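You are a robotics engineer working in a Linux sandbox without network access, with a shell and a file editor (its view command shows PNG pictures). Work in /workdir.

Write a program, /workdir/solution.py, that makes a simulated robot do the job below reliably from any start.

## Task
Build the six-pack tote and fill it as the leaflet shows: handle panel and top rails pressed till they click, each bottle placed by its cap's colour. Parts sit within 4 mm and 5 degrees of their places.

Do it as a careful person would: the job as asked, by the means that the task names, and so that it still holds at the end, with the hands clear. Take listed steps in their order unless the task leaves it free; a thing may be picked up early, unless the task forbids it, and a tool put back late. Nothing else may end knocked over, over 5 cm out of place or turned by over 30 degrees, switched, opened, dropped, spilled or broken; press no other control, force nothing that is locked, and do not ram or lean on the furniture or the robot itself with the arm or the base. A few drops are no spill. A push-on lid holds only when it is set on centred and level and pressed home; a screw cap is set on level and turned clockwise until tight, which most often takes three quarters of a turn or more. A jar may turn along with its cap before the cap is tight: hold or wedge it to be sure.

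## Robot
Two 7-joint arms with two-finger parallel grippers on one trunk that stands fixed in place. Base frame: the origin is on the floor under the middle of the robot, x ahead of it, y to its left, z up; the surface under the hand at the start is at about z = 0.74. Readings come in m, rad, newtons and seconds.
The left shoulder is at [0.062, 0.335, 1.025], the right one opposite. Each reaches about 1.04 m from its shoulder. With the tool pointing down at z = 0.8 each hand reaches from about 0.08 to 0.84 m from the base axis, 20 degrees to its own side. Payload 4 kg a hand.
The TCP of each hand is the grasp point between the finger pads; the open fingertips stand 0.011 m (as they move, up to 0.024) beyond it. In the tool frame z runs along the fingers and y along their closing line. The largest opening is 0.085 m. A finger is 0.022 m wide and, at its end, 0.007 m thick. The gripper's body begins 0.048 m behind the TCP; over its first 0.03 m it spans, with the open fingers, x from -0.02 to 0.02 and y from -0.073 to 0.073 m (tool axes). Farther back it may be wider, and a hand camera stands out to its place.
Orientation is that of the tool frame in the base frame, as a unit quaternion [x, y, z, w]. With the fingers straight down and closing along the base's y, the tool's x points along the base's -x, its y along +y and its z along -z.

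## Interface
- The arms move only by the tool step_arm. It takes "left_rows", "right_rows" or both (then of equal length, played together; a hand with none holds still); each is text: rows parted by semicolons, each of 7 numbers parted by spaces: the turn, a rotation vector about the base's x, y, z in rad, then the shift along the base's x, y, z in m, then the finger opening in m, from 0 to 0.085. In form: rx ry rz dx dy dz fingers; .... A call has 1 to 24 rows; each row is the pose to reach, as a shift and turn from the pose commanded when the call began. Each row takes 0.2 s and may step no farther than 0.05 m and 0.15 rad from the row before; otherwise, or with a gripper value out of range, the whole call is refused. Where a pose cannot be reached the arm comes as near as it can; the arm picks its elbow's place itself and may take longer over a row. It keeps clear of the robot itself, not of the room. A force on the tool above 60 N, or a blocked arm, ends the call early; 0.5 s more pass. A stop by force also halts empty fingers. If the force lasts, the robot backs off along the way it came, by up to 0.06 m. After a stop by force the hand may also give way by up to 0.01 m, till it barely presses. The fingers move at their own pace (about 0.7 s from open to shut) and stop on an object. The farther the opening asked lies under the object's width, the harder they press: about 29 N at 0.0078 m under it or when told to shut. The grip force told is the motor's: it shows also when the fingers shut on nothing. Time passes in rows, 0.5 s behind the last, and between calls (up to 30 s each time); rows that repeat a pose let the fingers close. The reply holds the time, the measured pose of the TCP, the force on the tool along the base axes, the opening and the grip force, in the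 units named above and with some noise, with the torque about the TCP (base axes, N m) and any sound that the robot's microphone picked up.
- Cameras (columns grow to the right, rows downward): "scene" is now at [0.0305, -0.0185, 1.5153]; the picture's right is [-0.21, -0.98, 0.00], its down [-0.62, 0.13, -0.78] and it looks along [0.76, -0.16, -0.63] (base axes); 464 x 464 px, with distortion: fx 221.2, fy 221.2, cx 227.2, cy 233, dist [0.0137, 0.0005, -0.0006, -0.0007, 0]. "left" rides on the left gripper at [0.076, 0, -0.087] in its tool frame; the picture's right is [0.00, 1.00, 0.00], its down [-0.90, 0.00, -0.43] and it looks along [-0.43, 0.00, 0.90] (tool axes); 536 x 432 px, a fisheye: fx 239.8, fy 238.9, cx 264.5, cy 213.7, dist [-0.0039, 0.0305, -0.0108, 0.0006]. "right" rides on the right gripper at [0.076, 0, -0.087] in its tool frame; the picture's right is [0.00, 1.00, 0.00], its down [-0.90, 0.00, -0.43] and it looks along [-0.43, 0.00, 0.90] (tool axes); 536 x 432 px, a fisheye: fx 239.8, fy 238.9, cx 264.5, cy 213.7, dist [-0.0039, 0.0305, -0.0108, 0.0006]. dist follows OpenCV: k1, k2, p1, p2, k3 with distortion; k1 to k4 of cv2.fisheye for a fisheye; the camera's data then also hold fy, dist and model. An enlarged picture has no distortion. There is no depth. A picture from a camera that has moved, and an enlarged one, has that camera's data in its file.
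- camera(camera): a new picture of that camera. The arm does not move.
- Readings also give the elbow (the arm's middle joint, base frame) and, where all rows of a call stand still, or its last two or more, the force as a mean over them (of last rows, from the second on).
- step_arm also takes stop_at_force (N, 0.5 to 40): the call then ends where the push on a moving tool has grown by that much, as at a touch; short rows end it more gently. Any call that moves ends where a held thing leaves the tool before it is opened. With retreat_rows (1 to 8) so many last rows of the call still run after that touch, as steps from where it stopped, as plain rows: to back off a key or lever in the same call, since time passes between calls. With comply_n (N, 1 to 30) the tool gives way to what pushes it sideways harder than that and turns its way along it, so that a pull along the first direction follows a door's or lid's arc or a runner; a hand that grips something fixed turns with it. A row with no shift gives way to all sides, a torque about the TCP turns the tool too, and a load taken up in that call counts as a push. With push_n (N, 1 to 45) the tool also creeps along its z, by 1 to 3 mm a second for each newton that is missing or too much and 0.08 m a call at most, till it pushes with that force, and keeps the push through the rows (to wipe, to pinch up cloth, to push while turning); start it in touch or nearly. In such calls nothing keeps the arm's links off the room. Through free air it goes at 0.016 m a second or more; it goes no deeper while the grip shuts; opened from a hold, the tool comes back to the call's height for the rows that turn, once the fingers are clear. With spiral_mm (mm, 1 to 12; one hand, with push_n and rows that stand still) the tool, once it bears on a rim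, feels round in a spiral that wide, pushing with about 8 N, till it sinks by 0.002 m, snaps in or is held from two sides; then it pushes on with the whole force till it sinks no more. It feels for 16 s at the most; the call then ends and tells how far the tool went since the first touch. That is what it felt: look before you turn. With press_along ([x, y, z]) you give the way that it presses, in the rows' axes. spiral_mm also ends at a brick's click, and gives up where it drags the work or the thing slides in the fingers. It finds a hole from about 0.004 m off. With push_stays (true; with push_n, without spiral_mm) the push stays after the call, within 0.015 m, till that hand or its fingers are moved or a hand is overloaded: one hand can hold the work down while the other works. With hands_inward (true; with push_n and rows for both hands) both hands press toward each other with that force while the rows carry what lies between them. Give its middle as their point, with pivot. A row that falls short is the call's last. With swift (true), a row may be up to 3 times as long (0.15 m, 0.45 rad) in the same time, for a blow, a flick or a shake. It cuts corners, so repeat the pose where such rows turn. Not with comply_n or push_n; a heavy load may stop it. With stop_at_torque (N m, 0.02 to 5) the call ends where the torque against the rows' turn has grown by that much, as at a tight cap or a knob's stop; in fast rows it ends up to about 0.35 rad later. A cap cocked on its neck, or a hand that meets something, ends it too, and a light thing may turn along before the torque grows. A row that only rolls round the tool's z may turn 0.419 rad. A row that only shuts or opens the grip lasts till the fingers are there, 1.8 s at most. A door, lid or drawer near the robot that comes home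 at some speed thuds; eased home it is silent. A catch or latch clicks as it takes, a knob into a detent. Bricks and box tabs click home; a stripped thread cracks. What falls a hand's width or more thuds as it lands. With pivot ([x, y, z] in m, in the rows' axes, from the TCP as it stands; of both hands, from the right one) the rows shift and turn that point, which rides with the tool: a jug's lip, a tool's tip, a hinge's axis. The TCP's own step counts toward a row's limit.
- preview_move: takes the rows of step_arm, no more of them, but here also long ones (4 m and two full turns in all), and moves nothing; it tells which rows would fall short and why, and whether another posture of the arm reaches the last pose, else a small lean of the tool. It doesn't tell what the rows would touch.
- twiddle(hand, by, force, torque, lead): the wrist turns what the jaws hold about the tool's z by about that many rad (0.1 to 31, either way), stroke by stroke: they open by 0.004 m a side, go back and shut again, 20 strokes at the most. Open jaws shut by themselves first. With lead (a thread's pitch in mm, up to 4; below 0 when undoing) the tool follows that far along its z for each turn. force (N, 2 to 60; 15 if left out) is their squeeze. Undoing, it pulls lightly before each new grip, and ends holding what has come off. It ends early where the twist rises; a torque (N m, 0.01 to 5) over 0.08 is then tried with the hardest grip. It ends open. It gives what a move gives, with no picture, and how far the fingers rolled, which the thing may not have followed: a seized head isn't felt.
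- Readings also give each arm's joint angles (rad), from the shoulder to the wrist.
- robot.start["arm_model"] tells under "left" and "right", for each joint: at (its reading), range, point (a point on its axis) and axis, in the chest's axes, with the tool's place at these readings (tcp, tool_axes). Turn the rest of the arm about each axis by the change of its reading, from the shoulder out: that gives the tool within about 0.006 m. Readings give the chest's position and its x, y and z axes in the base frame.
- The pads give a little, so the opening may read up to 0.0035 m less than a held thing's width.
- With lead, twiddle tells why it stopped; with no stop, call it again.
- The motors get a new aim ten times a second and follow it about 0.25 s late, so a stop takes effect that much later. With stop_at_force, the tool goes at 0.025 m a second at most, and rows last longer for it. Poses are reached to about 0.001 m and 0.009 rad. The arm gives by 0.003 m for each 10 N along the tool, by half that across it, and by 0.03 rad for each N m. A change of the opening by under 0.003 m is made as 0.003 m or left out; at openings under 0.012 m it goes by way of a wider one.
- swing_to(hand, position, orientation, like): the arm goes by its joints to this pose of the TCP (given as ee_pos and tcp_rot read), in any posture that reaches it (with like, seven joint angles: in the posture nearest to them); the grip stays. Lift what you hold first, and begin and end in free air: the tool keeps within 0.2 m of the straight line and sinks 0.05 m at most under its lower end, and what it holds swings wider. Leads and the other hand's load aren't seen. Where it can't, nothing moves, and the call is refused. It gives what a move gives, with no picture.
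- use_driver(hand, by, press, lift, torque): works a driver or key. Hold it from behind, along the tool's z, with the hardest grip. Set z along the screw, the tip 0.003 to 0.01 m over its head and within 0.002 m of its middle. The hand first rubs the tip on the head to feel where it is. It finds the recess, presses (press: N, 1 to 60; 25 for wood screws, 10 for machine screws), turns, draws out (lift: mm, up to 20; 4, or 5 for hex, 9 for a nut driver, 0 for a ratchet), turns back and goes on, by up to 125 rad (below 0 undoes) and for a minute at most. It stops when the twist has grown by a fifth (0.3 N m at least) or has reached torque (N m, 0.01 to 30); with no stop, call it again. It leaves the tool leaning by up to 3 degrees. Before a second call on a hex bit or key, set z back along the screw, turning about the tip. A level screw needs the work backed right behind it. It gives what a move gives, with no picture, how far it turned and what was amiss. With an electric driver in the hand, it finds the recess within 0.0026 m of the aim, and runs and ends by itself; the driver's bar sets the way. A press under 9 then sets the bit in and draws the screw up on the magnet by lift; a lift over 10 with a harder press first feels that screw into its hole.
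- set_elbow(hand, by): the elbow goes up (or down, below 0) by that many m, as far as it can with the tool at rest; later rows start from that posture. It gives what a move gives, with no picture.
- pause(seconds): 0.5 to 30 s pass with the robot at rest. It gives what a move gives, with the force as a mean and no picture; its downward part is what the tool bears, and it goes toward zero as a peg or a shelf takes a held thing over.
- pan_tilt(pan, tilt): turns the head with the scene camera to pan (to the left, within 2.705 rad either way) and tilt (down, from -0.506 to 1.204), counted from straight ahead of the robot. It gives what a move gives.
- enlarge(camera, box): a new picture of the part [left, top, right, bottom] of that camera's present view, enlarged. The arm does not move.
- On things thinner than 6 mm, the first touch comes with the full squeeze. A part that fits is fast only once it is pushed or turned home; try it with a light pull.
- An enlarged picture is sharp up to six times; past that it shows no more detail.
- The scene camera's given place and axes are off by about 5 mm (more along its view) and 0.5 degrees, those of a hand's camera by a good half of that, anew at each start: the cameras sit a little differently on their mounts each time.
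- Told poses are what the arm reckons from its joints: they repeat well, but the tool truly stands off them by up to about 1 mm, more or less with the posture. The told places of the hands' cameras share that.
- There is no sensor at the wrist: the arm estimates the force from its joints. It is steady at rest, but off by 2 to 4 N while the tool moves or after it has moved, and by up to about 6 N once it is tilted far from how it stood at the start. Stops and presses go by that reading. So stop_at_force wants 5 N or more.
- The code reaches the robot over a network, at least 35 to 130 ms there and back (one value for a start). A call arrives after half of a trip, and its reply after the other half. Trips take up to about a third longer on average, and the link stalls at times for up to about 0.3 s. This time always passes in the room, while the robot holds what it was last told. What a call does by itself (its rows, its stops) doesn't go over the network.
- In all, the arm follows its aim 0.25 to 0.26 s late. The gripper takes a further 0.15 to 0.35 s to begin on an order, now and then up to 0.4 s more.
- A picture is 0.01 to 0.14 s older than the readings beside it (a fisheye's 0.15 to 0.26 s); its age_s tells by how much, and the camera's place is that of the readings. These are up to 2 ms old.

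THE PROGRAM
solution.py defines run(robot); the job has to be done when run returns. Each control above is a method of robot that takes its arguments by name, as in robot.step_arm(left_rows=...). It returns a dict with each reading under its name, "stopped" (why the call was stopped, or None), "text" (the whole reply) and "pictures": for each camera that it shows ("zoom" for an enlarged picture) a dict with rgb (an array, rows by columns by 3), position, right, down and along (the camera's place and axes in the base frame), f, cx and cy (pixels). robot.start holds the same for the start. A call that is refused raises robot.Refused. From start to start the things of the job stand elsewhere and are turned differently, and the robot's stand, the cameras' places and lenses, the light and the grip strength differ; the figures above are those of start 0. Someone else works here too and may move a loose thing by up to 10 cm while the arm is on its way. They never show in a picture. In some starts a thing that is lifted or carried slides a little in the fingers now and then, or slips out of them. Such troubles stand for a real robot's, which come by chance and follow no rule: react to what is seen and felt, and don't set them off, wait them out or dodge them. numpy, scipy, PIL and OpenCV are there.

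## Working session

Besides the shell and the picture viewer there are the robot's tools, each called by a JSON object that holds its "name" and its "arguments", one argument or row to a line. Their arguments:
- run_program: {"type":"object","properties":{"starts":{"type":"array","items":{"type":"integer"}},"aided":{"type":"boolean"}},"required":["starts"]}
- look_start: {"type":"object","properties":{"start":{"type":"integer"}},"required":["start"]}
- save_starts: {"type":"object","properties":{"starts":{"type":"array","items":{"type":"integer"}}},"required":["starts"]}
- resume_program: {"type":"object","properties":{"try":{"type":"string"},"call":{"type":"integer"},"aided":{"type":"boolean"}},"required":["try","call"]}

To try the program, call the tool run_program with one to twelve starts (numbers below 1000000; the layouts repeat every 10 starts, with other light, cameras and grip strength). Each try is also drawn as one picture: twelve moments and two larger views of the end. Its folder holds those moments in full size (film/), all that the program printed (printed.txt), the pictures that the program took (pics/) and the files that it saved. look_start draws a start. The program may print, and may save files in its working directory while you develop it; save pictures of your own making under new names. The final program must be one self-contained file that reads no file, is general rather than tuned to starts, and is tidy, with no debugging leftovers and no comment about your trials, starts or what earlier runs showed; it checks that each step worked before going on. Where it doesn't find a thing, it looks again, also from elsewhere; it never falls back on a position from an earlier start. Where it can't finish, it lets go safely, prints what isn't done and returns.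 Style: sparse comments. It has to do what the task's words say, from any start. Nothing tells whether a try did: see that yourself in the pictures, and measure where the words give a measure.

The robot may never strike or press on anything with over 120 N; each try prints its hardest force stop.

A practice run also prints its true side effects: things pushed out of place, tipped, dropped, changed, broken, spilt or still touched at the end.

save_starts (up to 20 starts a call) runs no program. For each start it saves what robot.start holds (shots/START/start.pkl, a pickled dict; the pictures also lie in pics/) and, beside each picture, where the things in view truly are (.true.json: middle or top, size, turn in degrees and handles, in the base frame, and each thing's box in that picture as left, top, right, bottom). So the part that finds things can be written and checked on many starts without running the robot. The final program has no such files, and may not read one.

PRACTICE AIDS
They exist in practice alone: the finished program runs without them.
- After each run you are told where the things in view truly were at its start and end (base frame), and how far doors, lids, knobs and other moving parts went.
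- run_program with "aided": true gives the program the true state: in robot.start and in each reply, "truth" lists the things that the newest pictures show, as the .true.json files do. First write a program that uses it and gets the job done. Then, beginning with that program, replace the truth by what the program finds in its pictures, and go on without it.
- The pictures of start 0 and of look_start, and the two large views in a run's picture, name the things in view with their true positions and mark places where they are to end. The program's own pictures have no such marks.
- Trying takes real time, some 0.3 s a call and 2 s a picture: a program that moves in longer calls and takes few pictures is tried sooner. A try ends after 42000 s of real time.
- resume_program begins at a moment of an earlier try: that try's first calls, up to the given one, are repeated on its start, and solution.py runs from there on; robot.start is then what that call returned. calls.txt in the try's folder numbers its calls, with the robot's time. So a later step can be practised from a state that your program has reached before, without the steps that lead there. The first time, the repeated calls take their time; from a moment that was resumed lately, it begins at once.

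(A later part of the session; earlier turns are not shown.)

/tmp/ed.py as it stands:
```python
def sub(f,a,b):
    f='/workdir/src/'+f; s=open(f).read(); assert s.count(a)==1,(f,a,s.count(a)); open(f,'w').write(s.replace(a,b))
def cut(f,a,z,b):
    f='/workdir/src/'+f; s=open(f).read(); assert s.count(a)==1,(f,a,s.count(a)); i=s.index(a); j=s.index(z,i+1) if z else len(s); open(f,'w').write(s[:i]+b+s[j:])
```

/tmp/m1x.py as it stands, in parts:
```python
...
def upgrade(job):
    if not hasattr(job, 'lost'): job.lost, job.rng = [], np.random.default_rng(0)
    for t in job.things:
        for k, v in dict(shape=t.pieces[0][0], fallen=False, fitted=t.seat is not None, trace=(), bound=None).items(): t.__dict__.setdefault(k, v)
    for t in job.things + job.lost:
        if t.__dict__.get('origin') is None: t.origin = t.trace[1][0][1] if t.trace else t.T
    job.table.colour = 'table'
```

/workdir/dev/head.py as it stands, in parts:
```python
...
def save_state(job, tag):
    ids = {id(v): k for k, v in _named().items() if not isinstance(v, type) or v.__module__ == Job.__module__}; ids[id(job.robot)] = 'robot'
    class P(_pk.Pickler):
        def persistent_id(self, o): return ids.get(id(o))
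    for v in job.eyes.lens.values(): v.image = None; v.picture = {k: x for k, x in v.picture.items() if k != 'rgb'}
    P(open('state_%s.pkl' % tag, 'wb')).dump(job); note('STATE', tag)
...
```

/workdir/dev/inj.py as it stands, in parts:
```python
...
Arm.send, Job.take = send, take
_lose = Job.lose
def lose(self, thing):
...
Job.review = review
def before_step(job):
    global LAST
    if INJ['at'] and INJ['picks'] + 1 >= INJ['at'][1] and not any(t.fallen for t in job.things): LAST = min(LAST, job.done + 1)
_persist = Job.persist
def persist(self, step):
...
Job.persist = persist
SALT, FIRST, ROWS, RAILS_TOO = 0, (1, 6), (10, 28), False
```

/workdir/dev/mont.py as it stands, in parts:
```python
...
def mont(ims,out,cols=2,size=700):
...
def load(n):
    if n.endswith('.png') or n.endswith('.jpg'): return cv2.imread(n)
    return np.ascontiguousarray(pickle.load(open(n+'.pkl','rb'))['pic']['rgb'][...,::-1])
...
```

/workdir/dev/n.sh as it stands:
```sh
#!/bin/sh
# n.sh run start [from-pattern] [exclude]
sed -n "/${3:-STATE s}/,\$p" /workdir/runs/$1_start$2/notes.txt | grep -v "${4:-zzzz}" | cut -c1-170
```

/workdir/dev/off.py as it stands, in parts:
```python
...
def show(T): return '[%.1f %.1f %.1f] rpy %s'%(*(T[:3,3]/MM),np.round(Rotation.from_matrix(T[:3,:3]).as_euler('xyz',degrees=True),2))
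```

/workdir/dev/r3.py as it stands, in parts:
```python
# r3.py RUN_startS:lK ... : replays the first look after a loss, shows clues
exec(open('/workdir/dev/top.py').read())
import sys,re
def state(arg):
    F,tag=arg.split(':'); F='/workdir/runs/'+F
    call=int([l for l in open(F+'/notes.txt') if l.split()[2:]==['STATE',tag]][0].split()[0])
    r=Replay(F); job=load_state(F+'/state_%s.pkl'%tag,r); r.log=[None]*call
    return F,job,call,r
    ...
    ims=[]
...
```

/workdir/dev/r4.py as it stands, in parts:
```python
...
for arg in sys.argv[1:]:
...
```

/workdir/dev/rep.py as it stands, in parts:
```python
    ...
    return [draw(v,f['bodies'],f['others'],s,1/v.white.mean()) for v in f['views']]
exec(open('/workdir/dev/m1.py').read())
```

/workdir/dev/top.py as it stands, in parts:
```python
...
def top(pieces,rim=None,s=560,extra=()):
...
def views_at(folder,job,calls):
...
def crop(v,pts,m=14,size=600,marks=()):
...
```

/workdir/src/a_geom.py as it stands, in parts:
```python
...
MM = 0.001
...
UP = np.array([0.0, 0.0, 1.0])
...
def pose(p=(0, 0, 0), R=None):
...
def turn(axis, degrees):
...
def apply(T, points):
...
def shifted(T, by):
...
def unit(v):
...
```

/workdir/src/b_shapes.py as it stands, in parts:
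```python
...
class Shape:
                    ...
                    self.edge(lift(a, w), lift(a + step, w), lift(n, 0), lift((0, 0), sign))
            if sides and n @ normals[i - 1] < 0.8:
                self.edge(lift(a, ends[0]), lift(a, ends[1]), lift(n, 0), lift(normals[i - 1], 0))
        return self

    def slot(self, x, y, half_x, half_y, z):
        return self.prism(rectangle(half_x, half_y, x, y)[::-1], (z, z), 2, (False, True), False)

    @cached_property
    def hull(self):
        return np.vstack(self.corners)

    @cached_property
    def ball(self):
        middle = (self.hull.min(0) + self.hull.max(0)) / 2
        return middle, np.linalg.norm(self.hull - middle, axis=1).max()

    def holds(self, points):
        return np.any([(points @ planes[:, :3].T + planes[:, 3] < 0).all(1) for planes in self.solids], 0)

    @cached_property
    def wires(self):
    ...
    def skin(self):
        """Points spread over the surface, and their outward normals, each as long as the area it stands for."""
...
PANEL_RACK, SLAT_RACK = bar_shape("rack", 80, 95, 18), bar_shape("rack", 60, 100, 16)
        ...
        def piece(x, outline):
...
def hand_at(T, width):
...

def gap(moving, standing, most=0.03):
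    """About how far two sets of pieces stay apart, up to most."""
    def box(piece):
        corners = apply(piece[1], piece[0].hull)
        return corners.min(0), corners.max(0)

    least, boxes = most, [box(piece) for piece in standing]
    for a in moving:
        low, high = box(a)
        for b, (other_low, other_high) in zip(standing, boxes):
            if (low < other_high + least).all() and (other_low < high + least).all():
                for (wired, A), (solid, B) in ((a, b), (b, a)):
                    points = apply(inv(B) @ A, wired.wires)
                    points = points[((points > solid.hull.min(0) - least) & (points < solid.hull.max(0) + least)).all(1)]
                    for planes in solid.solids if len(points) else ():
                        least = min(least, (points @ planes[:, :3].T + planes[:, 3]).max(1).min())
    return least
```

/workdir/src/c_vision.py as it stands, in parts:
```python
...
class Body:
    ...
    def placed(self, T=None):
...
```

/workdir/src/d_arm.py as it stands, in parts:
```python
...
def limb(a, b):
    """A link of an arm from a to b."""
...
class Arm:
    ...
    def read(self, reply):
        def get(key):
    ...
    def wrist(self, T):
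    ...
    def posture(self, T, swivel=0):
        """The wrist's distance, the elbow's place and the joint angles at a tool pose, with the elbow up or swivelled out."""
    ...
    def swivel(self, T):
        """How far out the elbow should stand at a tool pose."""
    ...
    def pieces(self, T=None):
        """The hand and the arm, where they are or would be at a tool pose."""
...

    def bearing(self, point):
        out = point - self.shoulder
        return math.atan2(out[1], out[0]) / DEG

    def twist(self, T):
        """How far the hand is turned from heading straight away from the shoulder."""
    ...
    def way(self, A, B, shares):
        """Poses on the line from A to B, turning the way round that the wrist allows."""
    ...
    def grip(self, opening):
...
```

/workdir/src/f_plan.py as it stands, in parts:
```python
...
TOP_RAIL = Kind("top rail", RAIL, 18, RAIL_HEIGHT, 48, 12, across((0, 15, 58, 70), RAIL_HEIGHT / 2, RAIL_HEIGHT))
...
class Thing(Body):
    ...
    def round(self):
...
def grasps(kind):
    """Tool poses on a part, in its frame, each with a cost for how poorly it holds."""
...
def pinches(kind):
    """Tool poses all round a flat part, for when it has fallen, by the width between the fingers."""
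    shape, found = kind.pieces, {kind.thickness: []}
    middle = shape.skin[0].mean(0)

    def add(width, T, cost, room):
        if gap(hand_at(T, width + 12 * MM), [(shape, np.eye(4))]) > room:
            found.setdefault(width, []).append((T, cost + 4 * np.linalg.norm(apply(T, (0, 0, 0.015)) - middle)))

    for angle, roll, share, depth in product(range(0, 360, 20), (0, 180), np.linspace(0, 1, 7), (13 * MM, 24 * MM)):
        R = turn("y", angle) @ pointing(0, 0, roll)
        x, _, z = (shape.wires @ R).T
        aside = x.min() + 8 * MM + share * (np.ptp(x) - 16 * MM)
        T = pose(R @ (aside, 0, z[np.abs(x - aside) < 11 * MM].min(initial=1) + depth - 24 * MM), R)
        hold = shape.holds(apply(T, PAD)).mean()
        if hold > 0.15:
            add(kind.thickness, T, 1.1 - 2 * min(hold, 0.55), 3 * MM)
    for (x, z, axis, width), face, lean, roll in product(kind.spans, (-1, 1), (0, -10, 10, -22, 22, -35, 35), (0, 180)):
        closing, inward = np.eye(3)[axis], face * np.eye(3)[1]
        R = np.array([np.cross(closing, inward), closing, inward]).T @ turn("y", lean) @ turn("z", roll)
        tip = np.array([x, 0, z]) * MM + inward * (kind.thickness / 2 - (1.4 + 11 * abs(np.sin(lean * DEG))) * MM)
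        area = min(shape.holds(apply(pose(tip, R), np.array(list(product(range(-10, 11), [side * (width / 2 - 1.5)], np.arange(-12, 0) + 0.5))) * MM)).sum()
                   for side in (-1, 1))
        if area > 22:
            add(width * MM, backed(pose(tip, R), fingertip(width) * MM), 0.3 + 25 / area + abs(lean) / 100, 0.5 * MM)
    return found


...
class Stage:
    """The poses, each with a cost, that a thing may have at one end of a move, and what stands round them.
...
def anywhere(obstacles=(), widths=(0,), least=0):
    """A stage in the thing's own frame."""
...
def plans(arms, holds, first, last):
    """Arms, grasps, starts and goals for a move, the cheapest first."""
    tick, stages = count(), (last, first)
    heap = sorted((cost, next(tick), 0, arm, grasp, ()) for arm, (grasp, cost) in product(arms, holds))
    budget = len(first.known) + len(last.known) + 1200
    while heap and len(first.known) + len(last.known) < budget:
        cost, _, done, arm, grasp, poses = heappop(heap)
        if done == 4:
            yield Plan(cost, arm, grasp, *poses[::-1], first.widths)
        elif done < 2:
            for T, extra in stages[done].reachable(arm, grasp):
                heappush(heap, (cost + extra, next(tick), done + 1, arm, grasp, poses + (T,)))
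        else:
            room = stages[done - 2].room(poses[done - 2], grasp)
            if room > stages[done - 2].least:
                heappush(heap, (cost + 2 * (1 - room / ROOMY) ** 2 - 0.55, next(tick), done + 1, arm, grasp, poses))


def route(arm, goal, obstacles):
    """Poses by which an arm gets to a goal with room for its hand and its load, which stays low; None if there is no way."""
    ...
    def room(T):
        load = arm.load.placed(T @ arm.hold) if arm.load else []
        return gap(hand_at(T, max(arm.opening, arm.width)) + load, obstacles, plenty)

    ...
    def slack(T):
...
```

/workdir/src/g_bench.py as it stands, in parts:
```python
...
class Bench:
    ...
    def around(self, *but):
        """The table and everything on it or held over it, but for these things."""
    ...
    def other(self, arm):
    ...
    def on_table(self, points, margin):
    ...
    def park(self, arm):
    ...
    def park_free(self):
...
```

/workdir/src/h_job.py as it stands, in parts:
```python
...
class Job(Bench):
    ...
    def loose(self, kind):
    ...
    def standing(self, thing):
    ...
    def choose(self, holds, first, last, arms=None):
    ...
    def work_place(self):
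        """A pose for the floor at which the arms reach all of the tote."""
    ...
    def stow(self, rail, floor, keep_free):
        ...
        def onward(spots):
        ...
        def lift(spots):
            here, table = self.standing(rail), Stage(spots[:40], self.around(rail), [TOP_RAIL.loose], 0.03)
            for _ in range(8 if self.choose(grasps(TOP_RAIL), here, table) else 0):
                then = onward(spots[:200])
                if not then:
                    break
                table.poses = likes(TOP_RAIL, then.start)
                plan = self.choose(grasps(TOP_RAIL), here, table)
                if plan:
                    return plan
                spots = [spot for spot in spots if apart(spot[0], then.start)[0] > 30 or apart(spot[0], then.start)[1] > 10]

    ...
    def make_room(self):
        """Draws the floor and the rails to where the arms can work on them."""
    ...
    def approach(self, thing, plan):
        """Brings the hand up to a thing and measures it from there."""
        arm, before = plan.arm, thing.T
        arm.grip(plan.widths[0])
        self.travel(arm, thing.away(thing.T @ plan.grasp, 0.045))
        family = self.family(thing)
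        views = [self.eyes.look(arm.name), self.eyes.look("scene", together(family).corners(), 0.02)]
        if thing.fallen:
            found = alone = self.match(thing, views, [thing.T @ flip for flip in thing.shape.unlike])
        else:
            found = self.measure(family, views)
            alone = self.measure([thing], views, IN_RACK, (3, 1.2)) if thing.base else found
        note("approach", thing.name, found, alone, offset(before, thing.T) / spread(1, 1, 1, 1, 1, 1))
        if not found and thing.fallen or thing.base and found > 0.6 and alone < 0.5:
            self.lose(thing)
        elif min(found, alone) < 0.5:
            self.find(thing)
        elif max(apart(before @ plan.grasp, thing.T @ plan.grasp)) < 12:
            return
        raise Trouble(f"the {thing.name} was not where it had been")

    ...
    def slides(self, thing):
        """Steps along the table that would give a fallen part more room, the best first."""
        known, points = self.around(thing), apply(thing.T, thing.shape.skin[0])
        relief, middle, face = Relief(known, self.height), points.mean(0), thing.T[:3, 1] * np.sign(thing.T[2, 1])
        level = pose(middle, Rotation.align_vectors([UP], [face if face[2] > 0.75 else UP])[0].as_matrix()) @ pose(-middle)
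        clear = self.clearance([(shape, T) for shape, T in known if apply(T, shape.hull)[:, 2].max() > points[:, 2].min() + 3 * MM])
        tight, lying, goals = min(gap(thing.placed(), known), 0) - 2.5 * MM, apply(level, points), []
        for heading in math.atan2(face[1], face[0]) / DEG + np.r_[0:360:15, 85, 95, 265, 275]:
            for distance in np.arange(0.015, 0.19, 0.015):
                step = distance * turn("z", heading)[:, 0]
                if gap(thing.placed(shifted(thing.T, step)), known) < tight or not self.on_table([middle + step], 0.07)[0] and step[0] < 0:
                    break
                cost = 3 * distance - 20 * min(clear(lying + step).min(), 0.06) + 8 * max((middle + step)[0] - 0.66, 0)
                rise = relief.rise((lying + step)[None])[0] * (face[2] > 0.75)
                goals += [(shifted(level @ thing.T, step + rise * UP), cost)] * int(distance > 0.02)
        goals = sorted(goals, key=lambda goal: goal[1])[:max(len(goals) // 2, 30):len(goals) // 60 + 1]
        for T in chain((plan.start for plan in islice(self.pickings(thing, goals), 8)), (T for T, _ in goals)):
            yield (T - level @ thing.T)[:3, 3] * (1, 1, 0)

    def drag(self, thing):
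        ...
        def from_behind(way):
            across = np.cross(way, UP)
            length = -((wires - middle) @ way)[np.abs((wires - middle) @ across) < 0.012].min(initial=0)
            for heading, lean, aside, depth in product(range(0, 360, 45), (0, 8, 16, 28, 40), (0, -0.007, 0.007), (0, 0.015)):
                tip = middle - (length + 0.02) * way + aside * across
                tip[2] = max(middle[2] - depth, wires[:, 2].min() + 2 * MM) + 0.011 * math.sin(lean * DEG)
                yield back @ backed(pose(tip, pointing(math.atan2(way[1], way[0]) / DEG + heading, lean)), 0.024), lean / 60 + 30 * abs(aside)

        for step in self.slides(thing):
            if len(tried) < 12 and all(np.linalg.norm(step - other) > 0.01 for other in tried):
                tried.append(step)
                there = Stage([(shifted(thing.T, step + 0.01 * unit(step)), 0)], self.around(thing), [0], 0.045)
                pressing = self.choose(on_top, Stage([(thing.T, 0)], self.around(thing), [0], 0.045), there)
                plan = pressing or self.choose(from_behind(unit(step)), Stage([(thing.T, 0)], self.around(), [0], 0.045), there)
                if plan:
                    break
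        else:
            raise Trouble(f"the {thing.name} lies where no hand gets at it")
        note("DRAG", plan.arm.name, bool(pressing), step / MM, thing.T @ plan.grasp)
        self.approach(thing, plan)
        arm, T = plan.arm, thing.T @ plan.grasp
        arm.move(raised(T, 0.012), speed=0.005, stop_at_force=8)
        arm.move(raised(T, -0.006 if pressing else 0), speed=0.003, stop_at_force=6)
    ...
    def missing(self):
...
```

```bash
cd /workdir; cat runs/023_start62/notes.txt | head -5 | cut -c1-150; dev/n.sh 023 63 "STATE s" "TEXT hardest\|sight" | cut -c1-150 | head -24; cat > /tmp/t.py <<'EOF'
exec(open('/workdir/dev/r3.py').read())
F,job,call,r=state('023_start62:s'); upgrade(job)
goal=job.work_place()
print(show(job.floor.T),show(goal),[show(t.T) for t in job.loose(TOP_RAIL)])
a=top(job.around()[:-1],job.rim,700)[90:560,100:1000]
F,job,call,r=state('023_start63:s'); upgrade(job)
cv2.imwrite('/tmp/m.png',np.vstack([a,top(job.around()[:-1],job.rim,700)[90:560,100:1000]]))
EOF
python3 /tmp/t.py
```

```text
  29   80 calibrated [709.1 -130.5 756.4|0.00 0.00 -5.68] [-2.25  0.56  9.83  0.02 -0.19  0.19] [ 1.41  0.36 -2.53 -0.06  0.14 -0.25] [-0.75  0.11 -4.
  50   80 leaflet ['yellow', 'red', 'blue', 'yellow', 'red', 'blue'] [0.99 0.97 0.74 1.   0.98 0.8 ]
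  50   80 STATE s
  50   80 work place [629.0 -114.4 756.4|0.00 0.00 -5.65]
  50   80 AGAIN a top rail does not come within reach
  51   82 STATE s
  51   82 work place [623.9 -133.9 756.5|0.00 0.00 0.04]
  55   82 located leaflet 0.59 [970.3 -74.0 741.4|0.06 -0.09 -9.58]
  55   82 INJECT [4, 5]
  59   94 approach top rail 0.98 0.98 [-0.67 -0.25 -0.07 -0.    0.01 -0.1 ]
  62   99 took 17.90 43.20 [-0.06  0.11  0.16 -0.15  0.03 -0.19]
  74  117 approach floor 1.00 1.00 [-0.55  0.56 -0.03  0.02  0.04  0.08]
  80  131 pushed floor [623.9 -133.9 756.5|0.00 0.00 0.04] [625.8 -147.3 756.6|-0.02 0.03 0.27]
  80  131 work place [617.8 -147.3 756.6|0.00 0.00 0.27]
  84  131 located leaflet 0.60 [970.3 -73.9 741.6|0.08 -0.12 -9.58]
  90  145 approach top rail 0.96 0.96 [-0.47  0.15  0.06  0.    0.    0.03]
  92  149 STOP in row 9 (left hand): the arm was blocked (forearm on something out
  92  149 TEXT the left forearm leant on something, up to 35 N / hardest press of base, trunk or arm so far: 35 N / stops so far: 1
  92  149 no grip True 30.10
  94  151 AGAIN the fingers did not close on the top rail
  94  151 work place [617.8 -147.3 756.6|0.00 0.00 0.27]
  97  162 missed right (np.float64(4.474274870836464), np.float64(0.1476063865995815)) [889.3 -88.8 803.9|-179.99 -35.00 22.36] [ 0.34  1.22  0.28  0.
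  98  163 AGAIN the right arm did not arrive: None
  98  163 work place [617.8 -147.3 756.6|0.00 0.00 0.27]
 102  168 approach top rail 0.85 0.85 [-0.15 -0.32 -0.05  0.01  0.01 -0.05]
 103  169 STOP in row 2 (left hand): the arm was blocked (hand on the other arm); 
 103  169 TEXT the left forearm leant on something, up to 17 N / hardest press of base, trunk or arm so far: 35 N / stops so far: 2
 104  170 STOP in row 5 (right hand): the force on the tool changed by as much as 
 104  170 TEXT the left forearm leant on something, up to 12 N / hardest press of base, trunk or arm so far: 35 N / stops so far: 2
[709.0 -130.4 756.4] rpy [ 0.    0.01 -5.65] [629.0 -114.4 756.4] rpy [ 0.    0.   -5.65] ['[534.8 -169.1 740.4] rpy [  0.    -0.   -85.06]', '[873.5 -54.1 740.3] rpy [-0.    0.   62.63]']
```

View /tmp/m.png

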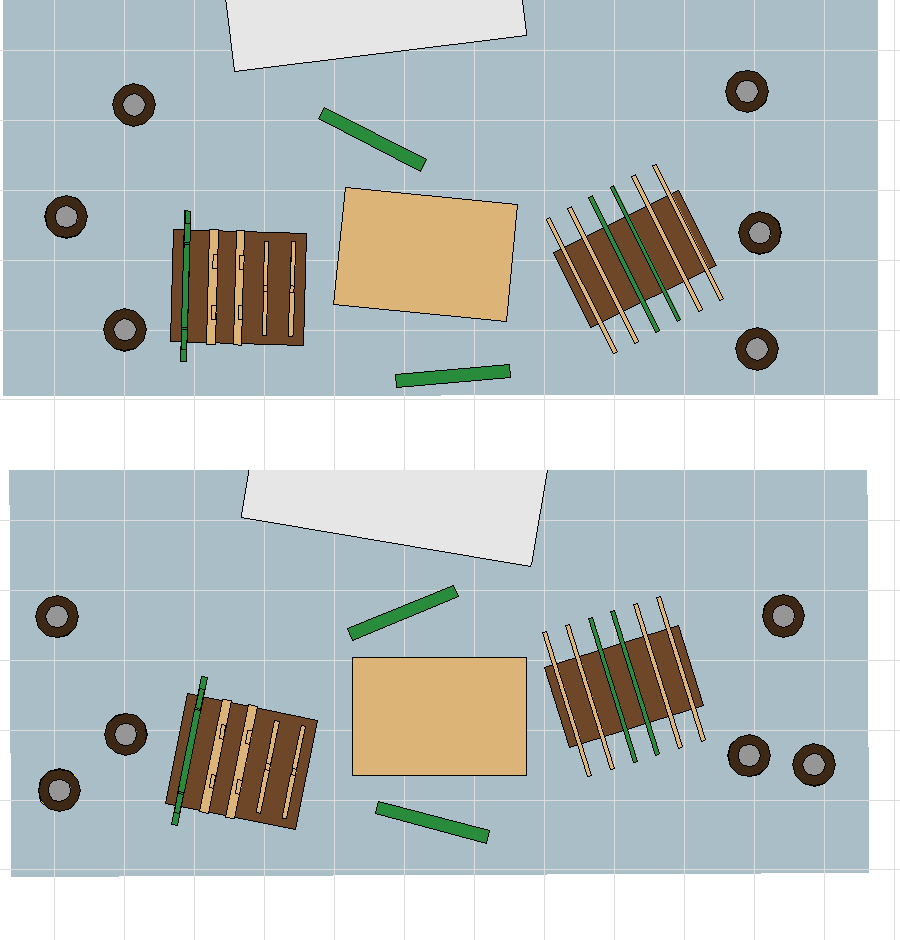

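```bash
cd /workdir; python3 - <<'EOF'
import pickle,numpy as np
from scipy.spatial.transform import Rotation as R
d=pickle.load(open('/workdir/runs/023_start63/log.pkl','rb'))['log']
for i in range(84,93):
    n,kw,r=d[i]
    if 'left_ee_pos' in r: print(i+1,n,r['left_ee_pos'],R.from_quat(r['left_tcp_rot']).as_euler('xyz',degrees=True).round(),r['left_elbow'],r['left_joint angles'],(r.get('stopped') or '')[:110])
EOF
ls runs/023_start63/pics | sed -n '30,44p' | tr '\n' ' '
cat > /tmp/t.py <<'EOF'
exec(open('/workdir/dev/r3.py').read())
F,job,call,r=state('023_start62:s'); upgrade(job)
_c=job.choose
def ch(h,a,b,arms=None):
    p=_c(h,a,b,arms); print('choose',len(a.poses),len(b.poses),p and (p.arm.name,round(p.cost,2),show(p.goal))); return p
job.choose=ch
_p=plans
def plans(arms,h,a,b):
    g=_p(arms,h,a,b)
    for p in g:
        if len(a.poses)>1: print('  onward',p.arm.name,round(p.cost,2),show(p.start))
        yield p
job.review=lambda:None
try: job.make_room()
except Trouble as e: print(e)
EOF
python3 /tmp/t.py
```

```text
85 step_arm [0.4005, 0.5996, 1.1499] [180. -20.  35.] [0.074, 0.3351, 1.445] [0.168, 0.019, 0.894, 1.573, -0.058, 1.21, 0.126] 
86 step_arm [0.5405, 0.2724, 1.0406] [-180.  -35.  -16.] [0.094, 0.319, 1.4441] [0.476, 0.077, 0.49, 1.997, -0.403, 0.524, 0.579] 
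87 step_arm [0.8405, -0.054, 0.9315] [180. -50. -67.] [0.4471, 0.237, 1.1619] [0.25, 1.237, 0.101, 0.433, -0.913, 1.061, 1.236] 
88 step_arm [0.8502, -0.0533, 0.8111] [180. -50. -67.] [0.4659, 0.2391, 1.09] [0.234, 1.415, 0.038, 0.415, -0.935, 0.944, 1.374] 
91 step_arm [0.8505, -0.0535, 0.8066] [180. -50. -67.] [0.4657, 0.239, 1.0871] [0.234, 1.422, 0.038, 0.412, -0.935, 0.942, 1.375] 
92 step_arm [0.8598, -0.0567, 0.796] [-177.  -51.  -70.] [0.468, 0.239, 1.0701] [0.23, 1.463, 0.016, 0.37, -0.934, 0.913, 1.408] stopped in row 9 (left hand): the arm was blocked (forearm on something outside); the commanded pose is now th
93 step_arm [0.8598, -0.0566, 0.796] [-177.  -51.  -70.] [0.468, 0.239, 1.0701] [0.23, 1.463, 0.016, 0.37, -0.934, 0.913, 1.41] 
041_zoom.png 042_zoom.json 042_zoom.png 043_zoom.json 043_zoom.png 045_zoom.json 045_zoom.png 046_zoom.json 046_zoom.png 047_zoom.json 047_zoom.png 048_zoom.json 048_zoom.png 049_zoom.json 049_zoom.png   50    0 work place [629.0 -114.4 756.4|0.00 0.00 -5.65]
choose 1 40 None
a top rail does not come within reach
```

```bash
cd /workdir; cat > /tmp/e1.py <<'EOF'
exec(open('/tmp/ed.py').read())
sub('h_job.py','''            here, table = self.standing(rail), Stage(spots[:40], self.around(rail), [TOP_RAIL.loose], 0.03)
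            for _ in range(8 if self.choose(grasps(TOP_RAIL), here, table) else 0):
                then = onward(spots[:200])
                if not then:
                    break
                table.poses''','''            here, table = self.standing(rail), Stage([], self.around(rail), [TOP_RAIL.loose], 0.03)
            for _ in range(24 if self.choose(grasps(TOP_RAIL), here, anywhere()) else 0):
                then = onward(spots[:200])
                if not then:
                    spots = spots[200:]
                    continue
                table.poses''')
sub('d_arm.py','''    def bearing(self, point):''','''    def elbow_room(self, T, obstacles, most):
        """How far the forearm stays off the obstacles at a tool pose, up to most."""
        return gap([limb(self.posture(T, self.swivel(T))[1], self.wrist(T))], obstacles, most + 0.015) - 0.015

    def bearing(self, point):''')
sub('f_plan.py','''            if room > stages[done - 2].least:
''','''            if stages[done - 2].swivels and room > 0:
                room = arm.elbow_room(poses[done - 2] @ grasp, stages[done - 2].obstacles, room)
            if room > stages[done - 2].least:
''')
sub('f_plan.py','''        return gap(hand_at(T, max(arm.opening, arm.width)) + load, obstacles, plenty)''','''        return arm.elbow_room(T, obstacles, gap(hand_at(T, max(arm.opening, arm.width)) + load, obstacles, plenty))''')
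sub('h_job.py','''        arm, before = plan.arm, thing.T
        arm.grip(plan.widths[0])''','''        arm, before = plan.arm, thing.T
        self.park(self.other(arm))
        arm.grip(plan.widths[0])''')
sub('b_shapes.py','''def gap(moving, standing, most=0.03):
    """About how far two sets of pieces stay apart, up to most."""
    def box(piece):
        corners = apply(piece[1], piece[0].hull)
        return corners.min(0), corners.max(0)

    least, boxes = most, [box(piece) for piece in standing]
    for a in moving:
        low, high = box(a)
        for b, (other_low, other_high) in zip(standing, boxes):
            if (low < other_high + least).all() and (other_low < high + least).all():
                for (wired, A), (solid, B) in ((a, b), (b, a)):
                    points = apply(inv(B) @ A, wired.wires)
                    points = points[((points > solid.hull.min(0) - least) & (points < solid.hull.max(0) + least)).all(1)]
                    for planes in solid.solids if len(points) else ():
                        least = min(least, (points @ planes[:, :3].T + planes[:, 3]).max(1).min())
    return least
''','''def boxes(pieces):
    """The lowest and the highest coordinates of each piece."""
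    poses = np.reshape([T for _, T in pieces], (-1, 4, 4))
    corners = np.reshape([shape.box for shape, _ in pieces], (-1, 8, 3)) @ poses[:, :3, :3].transpose(0, 2, 1) + poses[:, None, :3, 3]
    return corners.min(1), corners.max(1)


def gap(moving, standing, most=0.03):
    """About how far two sets of pieces stay apart, up to most."""
    least, (lows, highs) = most, boxes(standing)
    for a, low, high in zip(moving, *boxes(moving)):
        for i in np.flatnonzero(((low < highs + least) & (lows < high + least)).all(1)):
            for (wired, A), (solid, B) in ((a, standing[i]), (standing[i], a)):
                points = apply(inv(B) @ A, wired.wires)
                points = points[((points > solid.box[0] - max(least, 0)) & (points < solid.box[-1] + max(least, 0))).all(1)]
                for planes in solid.solids if len(points) else ():
                    least = min(least, (points @ planes[:, :3].T + planes[:, 3]).max(1).min())
    return least


def leeway(points, way, pieces, slack):
    """How far the points can go along a way till one of them is deeper than slack in a piece."""
    free = np.inf
    for shape, T in pieces:
        for planes in shape.solids:
            rate = planes[:, :3] @ (way @ T[:3, :3]) + 1e-12
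            reach = (-slack - apply(inv(T), points) @ planes[:, :3].T - planes[:, 3]) / rate
            enter, leave = reach[:, rate < 0].max(1), reach[:, rate > 0].min(1)
            free = min(free, enter[(enter > 0) & (enter < leave)].min(initial=np.inf))
    return free
''')
sub('b_shapes.py','''    @cached_property
    def ball(self):''','''    @cached_property
    def box(self):
        return np.array(list(product(*zip(self.hull.min(0), self.hull.max(0)))))

    @cached_property
    def ball(self):''')
sub('h_job.py','''        tight, lying, goals = min(gap(thing.placed(), known), 0) - 2.5 * MM, apply(level, points), []
''','''        lying, goals = apply(level, points), []
''')
sub('h_job.py','''            for distance in np.arange(0.015, 0.19, 0.015):
                step = distance * turn("z", heading)[:, 0]
                if gap(thing.placed(shifted(thing.T, step)), known) < tight or not self.on_table([middle + step], 0.07)[0] and step[0] < 0:
                    break
''','''            way = turn("z", heading)[:, 0]
            for distance in np.arange(0.03, min(leeway(np.vstack([points, apply(thing.T, thing.shape.wires)]), way, known, 1.8 * MM), 0.19), 0.015):
                step = distance * way
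                if not self.on_table([middle + step], 0.07)[0] and step[0] < 0:
                    break
''')
sub('h_job.py','''                goals += [(shifted(level @ thing.T, step + rise * UP), cost)] * int(distance > 0.02)''','''                goals.append((shifted(level @ thing.T, step + rise * UP), cost))''')
EOF
python3 /tmp/e1.py; time python3 /tmp/t.py | tail -12 | cut -c1-150; grep STATE runs/023_start6[579]/notes.txt | grep " t" | head -12 | tr '\n' ' '; python3 dev/r4.py 023_start67:t2
```

```text
  50    0 work place [629.0 -114.4 756.4|0.00 0.00 -5.65]
choose 1 1 ('left', np.float64(-0.21), '[0.0 0.0 0.0] rpy [0. 0. 0.]')
  onward right 2.92 [870.8 -233.1 740.4] rpy [   0.      0.   -135.06]
choose 1 2 ('right', np.float64(0.48), '[870.8 -233.1 740.4] rpy [   0.      0.   -135.06]')
runs/023_start65/notes.txt: 305  521 STATE t1 runs/023_start65/notes.txt: 331  587 STATE t2 runs/023_start65/notes.txt: 363  688 STATE t3 runs/023_start65/notes.txt: 388  753 STATE t4 runs/023_start65/notes.txt: 413  810 STATE t5 runs/023_start65/notes.txt: 440  869 STATE t6 runs/023_start65/notes.txt: 465  922 STATE t7 runs/023_start67/notes.txt: 271  432 STATE t1 runs/023_start67/notes.txt: 300  492 STATE t2 runs/023_start67/notes.txt: 335  555 STATE t3 runs/023_start69/notes.txt: 134  240 STATE t1  300    0 options []
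 300    0 DRAG left False [-3.14 59.92  0.  ] [648.7 63.3 821.0|180.00 0.00 3.00]
023_start67:t2 divider [646.7 104.7 768.2] rpy [15.41 -0.3   2.92] 4.0 sTraceback (most recent call last):
  File "/tmp/t.py", line 14, in <module>
    try: job.make_room()
         ~~~~~~~~~~~~~^^
  File "/workdir/src/h_job.py", line 184, in make_room
    self.stow(rail, goal, swept)
    ~~~~~~~~~^^^^^^^^^^^^^^^^^^^
  File "/workdir/src/h_job.py", line 166, in stow
    self.take(rail, carry)
    ~~~~~~~~~^^^^^^^^^^^^^
  File "/workdir/src/h_job.py", line 231, in take
    self.approach(thing, plan)
    ~~~~~~~~~~~~~^^^^^^^^^^^^^
  File "/workdir/src/h_job.py", line 200, in approach
    arm.grip(plan.widths[0])
    ~~~~~~~~^^^^^^^^^^^^^^^^
  File "/workdir/src/d_arm.py", line 153, in grip
    self.send([self.aim] * 2)
    ~~~~~~~~~^^^^^^^^^^^^^^^^
  File "/workdir/src/d_arm.py", line 104, in send
    reply = self.read(self.robot.step_arm(**{self.name + "_rows": text}, **options))
                      ~~~~~~~~~~~~~~~~~~~^^^^^^^^^^^^^^^^^^^^^^^^^^^^^^^^^^^^^^^^^^
  File "<string>", line 21, in call
Done

real	0m2.349s
user	0m2.464s
sys	0m0.052s
```

```bash
cd /workdir; cat > /tmp/t.py <<'EOF'
exec(open('/workdir/dev/r3.py').read())
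for tag in ('t1','t2'):
    F,job,call,r=state('023_start67:'+tag); upgrade(job); thing=[t for t in job.things if t.fallen][0]
    for t in job.things:
        g=gap(thing.placed(),t.placed(),0.06)
        if g<0.06: print(t.name,round(g,4),show(t.T))
    pts=np.vstack([apply(thing.T,thing.shape.skin[0]),apply(thing.T,thing.shape.wires)])
    print([(h,round(leeway(pts,turn('z',h)[:,0],job.around(thing),0.0018)/MM) if leeway(pts,turn('z',h)[:,0],job.around(thing),0.0018)<9 else 'inf') for h in range(0,360,30)])
vs=views_at(F,job,range(255,272))
mont([crop(v,apply(job.things[2].T,PANEL_RACK.hull)+(0.02,-0.05,0.03),60,500) for v in vs[-6:] if v.camera!='x'][2:5],'/tmp/m.png',3,400)
EOF
python3 /tmp/t.py; dev/n.sh 023 67 "LET" | head -9 | cut -c1-160
```

```text
floor 0.0399 [613.3 -137.6 756.6] rpy [-0.01 -0.   -4.97]
panel rack -0.0009 [673.8 111.1 740.3] rpy [ 0.01 -0.04 14.54]
divider -0.0013 [692.9 37.5 758.3] rpy [ 0.01 -0.04 14.54]
end panel 0.0317 [622.7 -30.0 756.5] rpy [  0.01   0.   175.03]
divider -0.0 [687.2 54.0 769.4] rpy [15.82  0.06 14.45]
[(0, 4), (30, 3), (60, 179), (90, 132), (120, 2), (150, 1), (180, 0), (210, 0), (240, 1), (270, 1), (300, 1), (330, 2)]
panel rack -0.0018 [644.0 164.0 739.9] rpy [ 0.04 -0.06  3.02]
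divider -0.0006 [647.9 88.1 757.9] rpy [ 0.04 -0.06  3.02]
divider -0.0 [646.7 104.7 768.2] rpy [15.41 -0.3   2.92]
[(0, 2), (30, 3), (60, 40), (90, 59), (120, 3), (150, 1), (180, 1), (210, 1), (240, 1), (270, 1), (300, 1), (330, 1)]
 255  401 LET divider [663.7 5.1 896.0|-0.04 -0.04 9.33]
 255  401 AGAIN the divider has slipped out of the fingers
 259  409 STATE l1
 261  409 still end panel 0.89 322
 261  409 still end panel 0.98 309
 269  432 match divider 0.88 225 [97. 97. 93. 41. 30.] 8 [689.0 46.3 797.8|15.82 0.10 14.46]
 269  432 match divider 0.88 224 [96. 42.] 0 [689.2 46.3 797.5|15.82 0.06 14.45]
 269  432 TRACKED divider [687.2 54.0 769.4|15.82 0.06 14.45] [18.28]
 271  432 STATE t1
```

View /tmp/m.png

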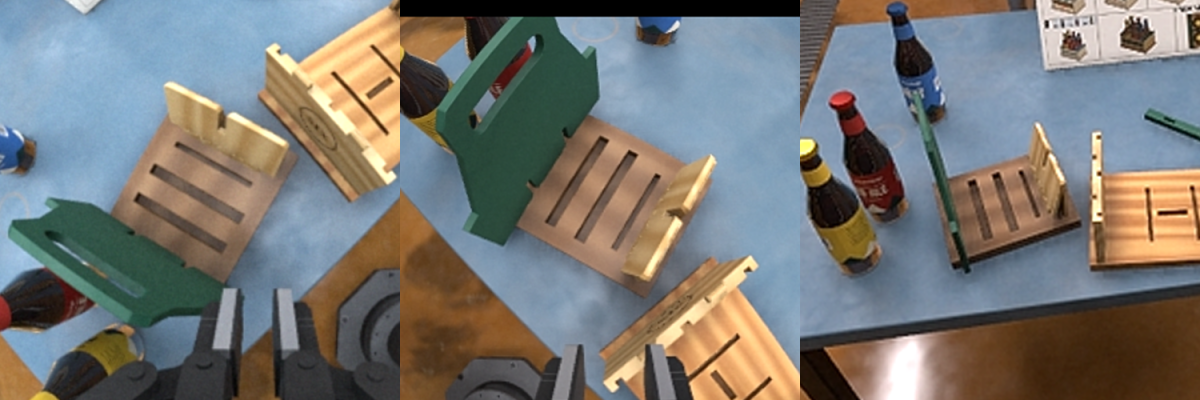

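```bash
cd /workdir; cat > /tmp/e1.py <<'EOF'
exec(open('/tmp/ed.py').read())
cut('b_shapes.py','def leeway(',None,'''def leeway(points, way, pieces):
    """How far those points that are clear of a piece can go along a way before one is well inside it."""
    free = np.inf
    for shape, T in pieces:
        for planes in shape.solids:
            heights = apply(inv(T), points) @ planes[:, :3].T + planes[:, 3]
            rate = planes[:, :3] @ (way @ T[:3, :3]) + 1e-12
            reach = (-2.4 * MM - heights[heights.max(1) > MM]) / rate
            enter, leave = reach[:, rate < 0].max(1), reach[:, rate > 0].min(1)
            free = min(free, enter[(enter > 0) & (enter < leave)].min(initial=np.inf))
    return free
''')
sub('h_job.py',', way, known, 1.8 * MM)',', way, known)')
sub('h_job.py','''np.r_[0:360:15, 85, 95, 265, 275]:''','''(np.arange(0, 360, 15) if face[2] > 0.75 else np.r_[80:101:5, 260:281:5]):''')
sub('h_job.py','''                there = Stage([(shifted(thing.T, step + 0.01 * unit(step)), 0)], self.around(thing), [0], 0.045)
                pressing = self.choose(on_top, Stage([(thing.T, 0)], self.around(thing), [0], 0.045), there)
                plan = pressing or self.choose(from_behind(unit(step)), Stage([(thing.T, 0)], self.around(), [0], 0.045), there)
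''','''                pressing = stroke(on_top, step, self.around(thing))
                plan = pressing or stroke(from_behind(unit(step)), step + 0.01 * unit(step), self.around())
''')
sub('h_job.py','''        for step in self.slides(thing):
''','''        def stroke(holds, step, obstacles):
            ends = Stage([(thing.T, 0)], obstacles, [0], 0.045), Stage([(shifted(thing.T, step), 0)], self.around(thing), [0], 0.045)
            return next((plan for plan in islice(self.plans(holds, *ends), 20) if all(
                gap(hand_at(shifted(thing.T, s * step) @ plan.grasp, 0), self.around(thing)) > MM for s in np.linspace(0, 1, 12))), None)

        for step in self.slides(thing):
''')
sub('f_plan.py','np.linspace(0, 1, 7), (13 * MM, 24 * MM))','np.linspace(0, 1, 7), (8 * MM, 13 * MM, 24 * MM))')
s=open('/workdir/dev/inj.py').read()
i=s.index('_persist = Job.persist'); j=s.index('SALT, FIRST')
m=open('/workdir/dev/m1.py').read()
open('/workdir/dev/m1.py','w').write(m+'''_persist, _errs = Job.persist, [0]
def persist(self, step):
    seen = []
    def once():
        if len(seen) > 3 and len(set(seen[-4:])) == 1: raise RuntimeError('gave up: ' + seen[-1])
        try: return step()
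        except Trouble as e:
            seen.append(str(e)); _errs[0] += 1
            if not isinstance(e, Dropped) and not isinstance(self.robot, Replay): save_state(self, 'e%d' % _errs[0])
            raise
    return _persist(self, once)
Job.persist = persist
Replay = globals().get('Replay', type(None))
_review = Job.review
def review(self):
    if not self.lost or isinstance(self.robot, Replay): return _review(self)
    self.park_free(); _errs[0] += 1; save_state(self, 'l%d' % _errs[0]); _review(self); save_state(self, 't%d' % _errs[0])
Job.review = review
''')
k=s.index('_lose = Job.lose'); l=s.index('def before_step')
open('/workdir/dev/inj.py','w').write(s[:k]+s[l:i]+s[j:])
EOF
python3 /tmp/e1.py; python3 dev/r4.py 023_start67:t1 022_start54:t2 023_start65:t1 023_start65:t3
cat > /tmp/t.py <<'EOF'
exec(open('/workdir/dev/r3.py').read())
for arg in ('023_start69:t1','023_start65:t7'):
    F,job,call,r=state(arg); upgrade(job)
    thing=[t for t in job.things if t.fallen][0]
    n=145 if '69' in arg else 476
    rep=[x[2] for x in r.all[:n] if 'left_ee_pos' in x[2]]
    k=max(i for i,x in enumerate(r.all[:n]) if 'right_gripper_width' in x[2] and x[2]['right_grasp_force']<5)
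    arm=job.arms['right']; arm.read(r.all[k+1][2]); arm.load=thing; arm.hold=inv(arm.T)@thing.T; arm.held_width=arm.width; arm.opening=0
    for a in job.arms.values(): a.read(rep[-1]); a.aim=a.T
    print(show(arm.T),show(thing.T),'slack',arm.slack(arm.T),arm.swivel(arm.T),'room',gap(hand_at(arm.T,arm.width),job.around(thing)),gap(thing.placed(),job.around(thing)))
    pickle.dump(0,open('/tmp/x','wb'))
    if '69' in arg:
        kind,seat=job.missing()[0]; goal=shifted(job.floor.T@seat,(kind.entry+.02)*UP)@inv(arm.hold)
    else: goal=pose(np.array([654.4,-9.4,949.2])*MM,Rotation.from_euler('xyz',[97.31,54.9,-175.32],degrees=True).as_matrix())
    print(' goal',show(goal),arm.slack(goal),arm.twist(arm.T),arm.twist(goal))
    print(np.round([arm.slack(T) for T in arm.way(arm.T,goal,np.linspace(0,1,12))],3))
    print(route(arm,goal,job.around(thing)+job.arms['left'].pieces()))
EOF
python3 /tmp/t.py
```

```text
 271    0 options []
the divider lies where no hand gets at it
023_start67:t1 divider [687.2 54.0 769.4] rpy [15.82  0.06 14.45] 4.0 s
 275    0 options []
 275    0 DRAG left False [-44.91   2.89   0.  ] [700.7 -54.5 804.3|-180.00 -16.00 -93.69]
022_start54:t2 divider [613.6 -45.6 750.0] rpy [-19.24   0.18 176.25] 4.0 s
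 305    0 options []
 305    0 DRAG right True [-59.99  -1.12   0.  ] [637.9 -107.3 783.4|180.00 0.00 0.00]
023_start65:t1 divider [637.7 -93.3 756.5] rpy [ -90.2     0.2  -179.05] 6.0 s
 363    0 options []
 363    0 DRAG right True [ 37.6  -24.72   0.  ] [647.2 -95.2 783.2|180.00 0.00 60.00]
023_start65:t3 divider [652.1 -82.1 756.2] rpy [ 90.07  -0.22 -20.41] 6.8 s
[691.3 88.9 885.4] rpy [-148.05   -0.39   -3.21] [694.1 142.5 800.1] rpy [32.09 -0.32 -2.9 ] slack 0.038246897850698125 0 room 0.029440763064584968 0.009985086050190658
 goal [626.3 -32.0 888.0] rpy [179.86  -0.2  179.23] 0.022553966819087393 -25.57098672937869 151.38501926658796
[ 0.04 -0.   -0.03 -0.06 -0.07 -0.07 -0.06 -0.04 -0.02  0.01  0.04  0.02]
None
[713.2 -141.6 854.1] rpy [-180.     -0.34   -0.8 ] [647.9 -106.5 838.0] rpy [90.45 -0.03 -0.61] slack 0.03253296462344324 0 room 0.01798810905939231 0.00770721690820875
 goal [654.4 -9.4 949.2] rpy [  97.31   54.9  -175.32] 0.07029901642074447 -17.383272608641164 -95.91257578174326
[ 0.03 -0.01 -0.04 -0.07 -0.09 -0.09 -0.08 -0.06 -0.02  0.02  0.06  0.07]
None
```

```bash
cd /workdir; python3 - <<'EOF'
import pickle,numpy as np
for run in ('023_start65','022_start56'):
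    d=pickle.load(open('/workdir/runs/%s/log.pkl'%run,'rb'))['log']
    for i,(n,kw,r) in enumerate(d):
        if 'push_n' in kw and i<400: print(i+1,d[i-1][2]['right_ee_pos'],d[i-1][2]['right_ft_force'],'->',r['right_ee_pos'],r['right_ft_force'])
EOF
dev/n.sh 023 61 "^ 363" | head -12 | cut -c1-160;  dev/n.sh 023 63 "LET" "TEXT hardest\|sight\|match\|still" | cut -c1-150 | head -22
```

```text
316 [0.6373, -0.1282, 0.7858] [-1.9, 1.4, 2.9] -> [0.6393, -0.0882, 0.7855] [-1.7, -4.5, 11.8]
338 [0.6464, -0.0775, 0.7857] [-3.2, 1.3, 0.9] -> [0.5896, -0.1181, 0.7858] [2.7, 4.1, 11.5]
371 [0.6464, -0.0946, 0.7857] [-3.3, 1.0, 0.8] -> [0.6557, -0.1323, 0.7857] [-2.2, 5.7, 10.6]
396 [0.6588, -0.1103, 0.7858] [-3.3, 1.4, 2.4] -> [0.6455, -0.1299, 0.7855] [0.6, 6.2, 8.2]
176 [0.8059, -0.063, 0.7783] [-0.9, -1.9, 5.0] -> [0.7949, -0.1384, 0.778] [2.0, 6.1, 16.3]
 363  597 DIRECT left -0.67
 368  613 match handle panel 0.94 308 [150. -58.] 0 [686.1 10.1 865.9|0.15 19.68 -32.13]
 368  613 approach handle panel 0.94 0.94 [ 0.66  0.2  -0.39 -0.08  0.04 -0.01]
 371  619 took 8.00 31.70 [ 0.54 -0.2   0.67  0.29  0.05  0.29]
 374  621 match handle panel 0.94 221 [108. -54.] 0 [686.0 9.7 896.3|0.37 19.54 -31.98]
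 374  621 gauge [-0.24  0.56  0.47  0.14 -0.04  0.13]
 375  623 STOP in row 5 (left hand): the held thing left the tool; the commanded p
 375  623 DROP handle panel [648.8 27.3 901.1|0.37 19.54 -31.98] 0.00
 375  623 AGAIN the handle panel has slipped out of the fingers
 378  627 TEXT left hand out of reach, approached as far as the arm can: row 5 (row 5: joint 4 at its end (1 is at the shoulder); short by 0.007 m and 0.0 rad)
 379  632 STATE l3
 381  632 still divider 0.97 162
 334  542 LET divider [627.7 -82.3 895.5|0.37 -0.19 -0.91]
 334  542 AGAIN the divider has slipped out of the fingers
 338  550 STATE l1
 356  609 TRACKED divider [631.0 -103.8 760.0|-90.44 -0.37 178.50] [84.02]
 357  609 STATE t1
 358  609 options []
 358  609 DRAG right True [ 24.01 -17.99   0.  ] [630.7 -117.8 786.9|180.00 0.00 90.00]
 363  638 approach divider 0.94 0.94 [-0.35  0.02  0.47 -0.59 -0.09  0.47]
 365  643 STOP in row 7 (right hand): the force on the tool changed by as much as 
 371  655 STATE l2
 381  676 TRACKED divider [641.7 -108.0 760.5|-89.76 -0.28 -179.85] [82.83]
 382  676 STATE t2
 382  676 options []
 382  676 DRAG right False [ -2.2  -29.92   0.  ] [646.2 -76.4 784.6|180.00 0.00 85.80]
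 386  697 approach divider 0.92 0.92 [-3.16  4.33  1.72 -0.16 -0.21  0.54]
 395  714 STATE l3
 398  714 located floor 0.77 [620.4 -175.9 757.0|0.06 -0.01 176.91]
 424  825 TRACKED divider [618.7 -211.2 757.4|0.19 0.08 176.97] [19.65]
 432  863 TRACKED divider [638.5 -139.0 760.3|-90.55 -0.23 176.84] [86.]
 433  863 STATE t3
 433  863 options []
 433  863 DRAG right True [ 22.82 -19.48   0.  ] [637.8 -152.9 787.1|180.00 0.00 60.00]
```

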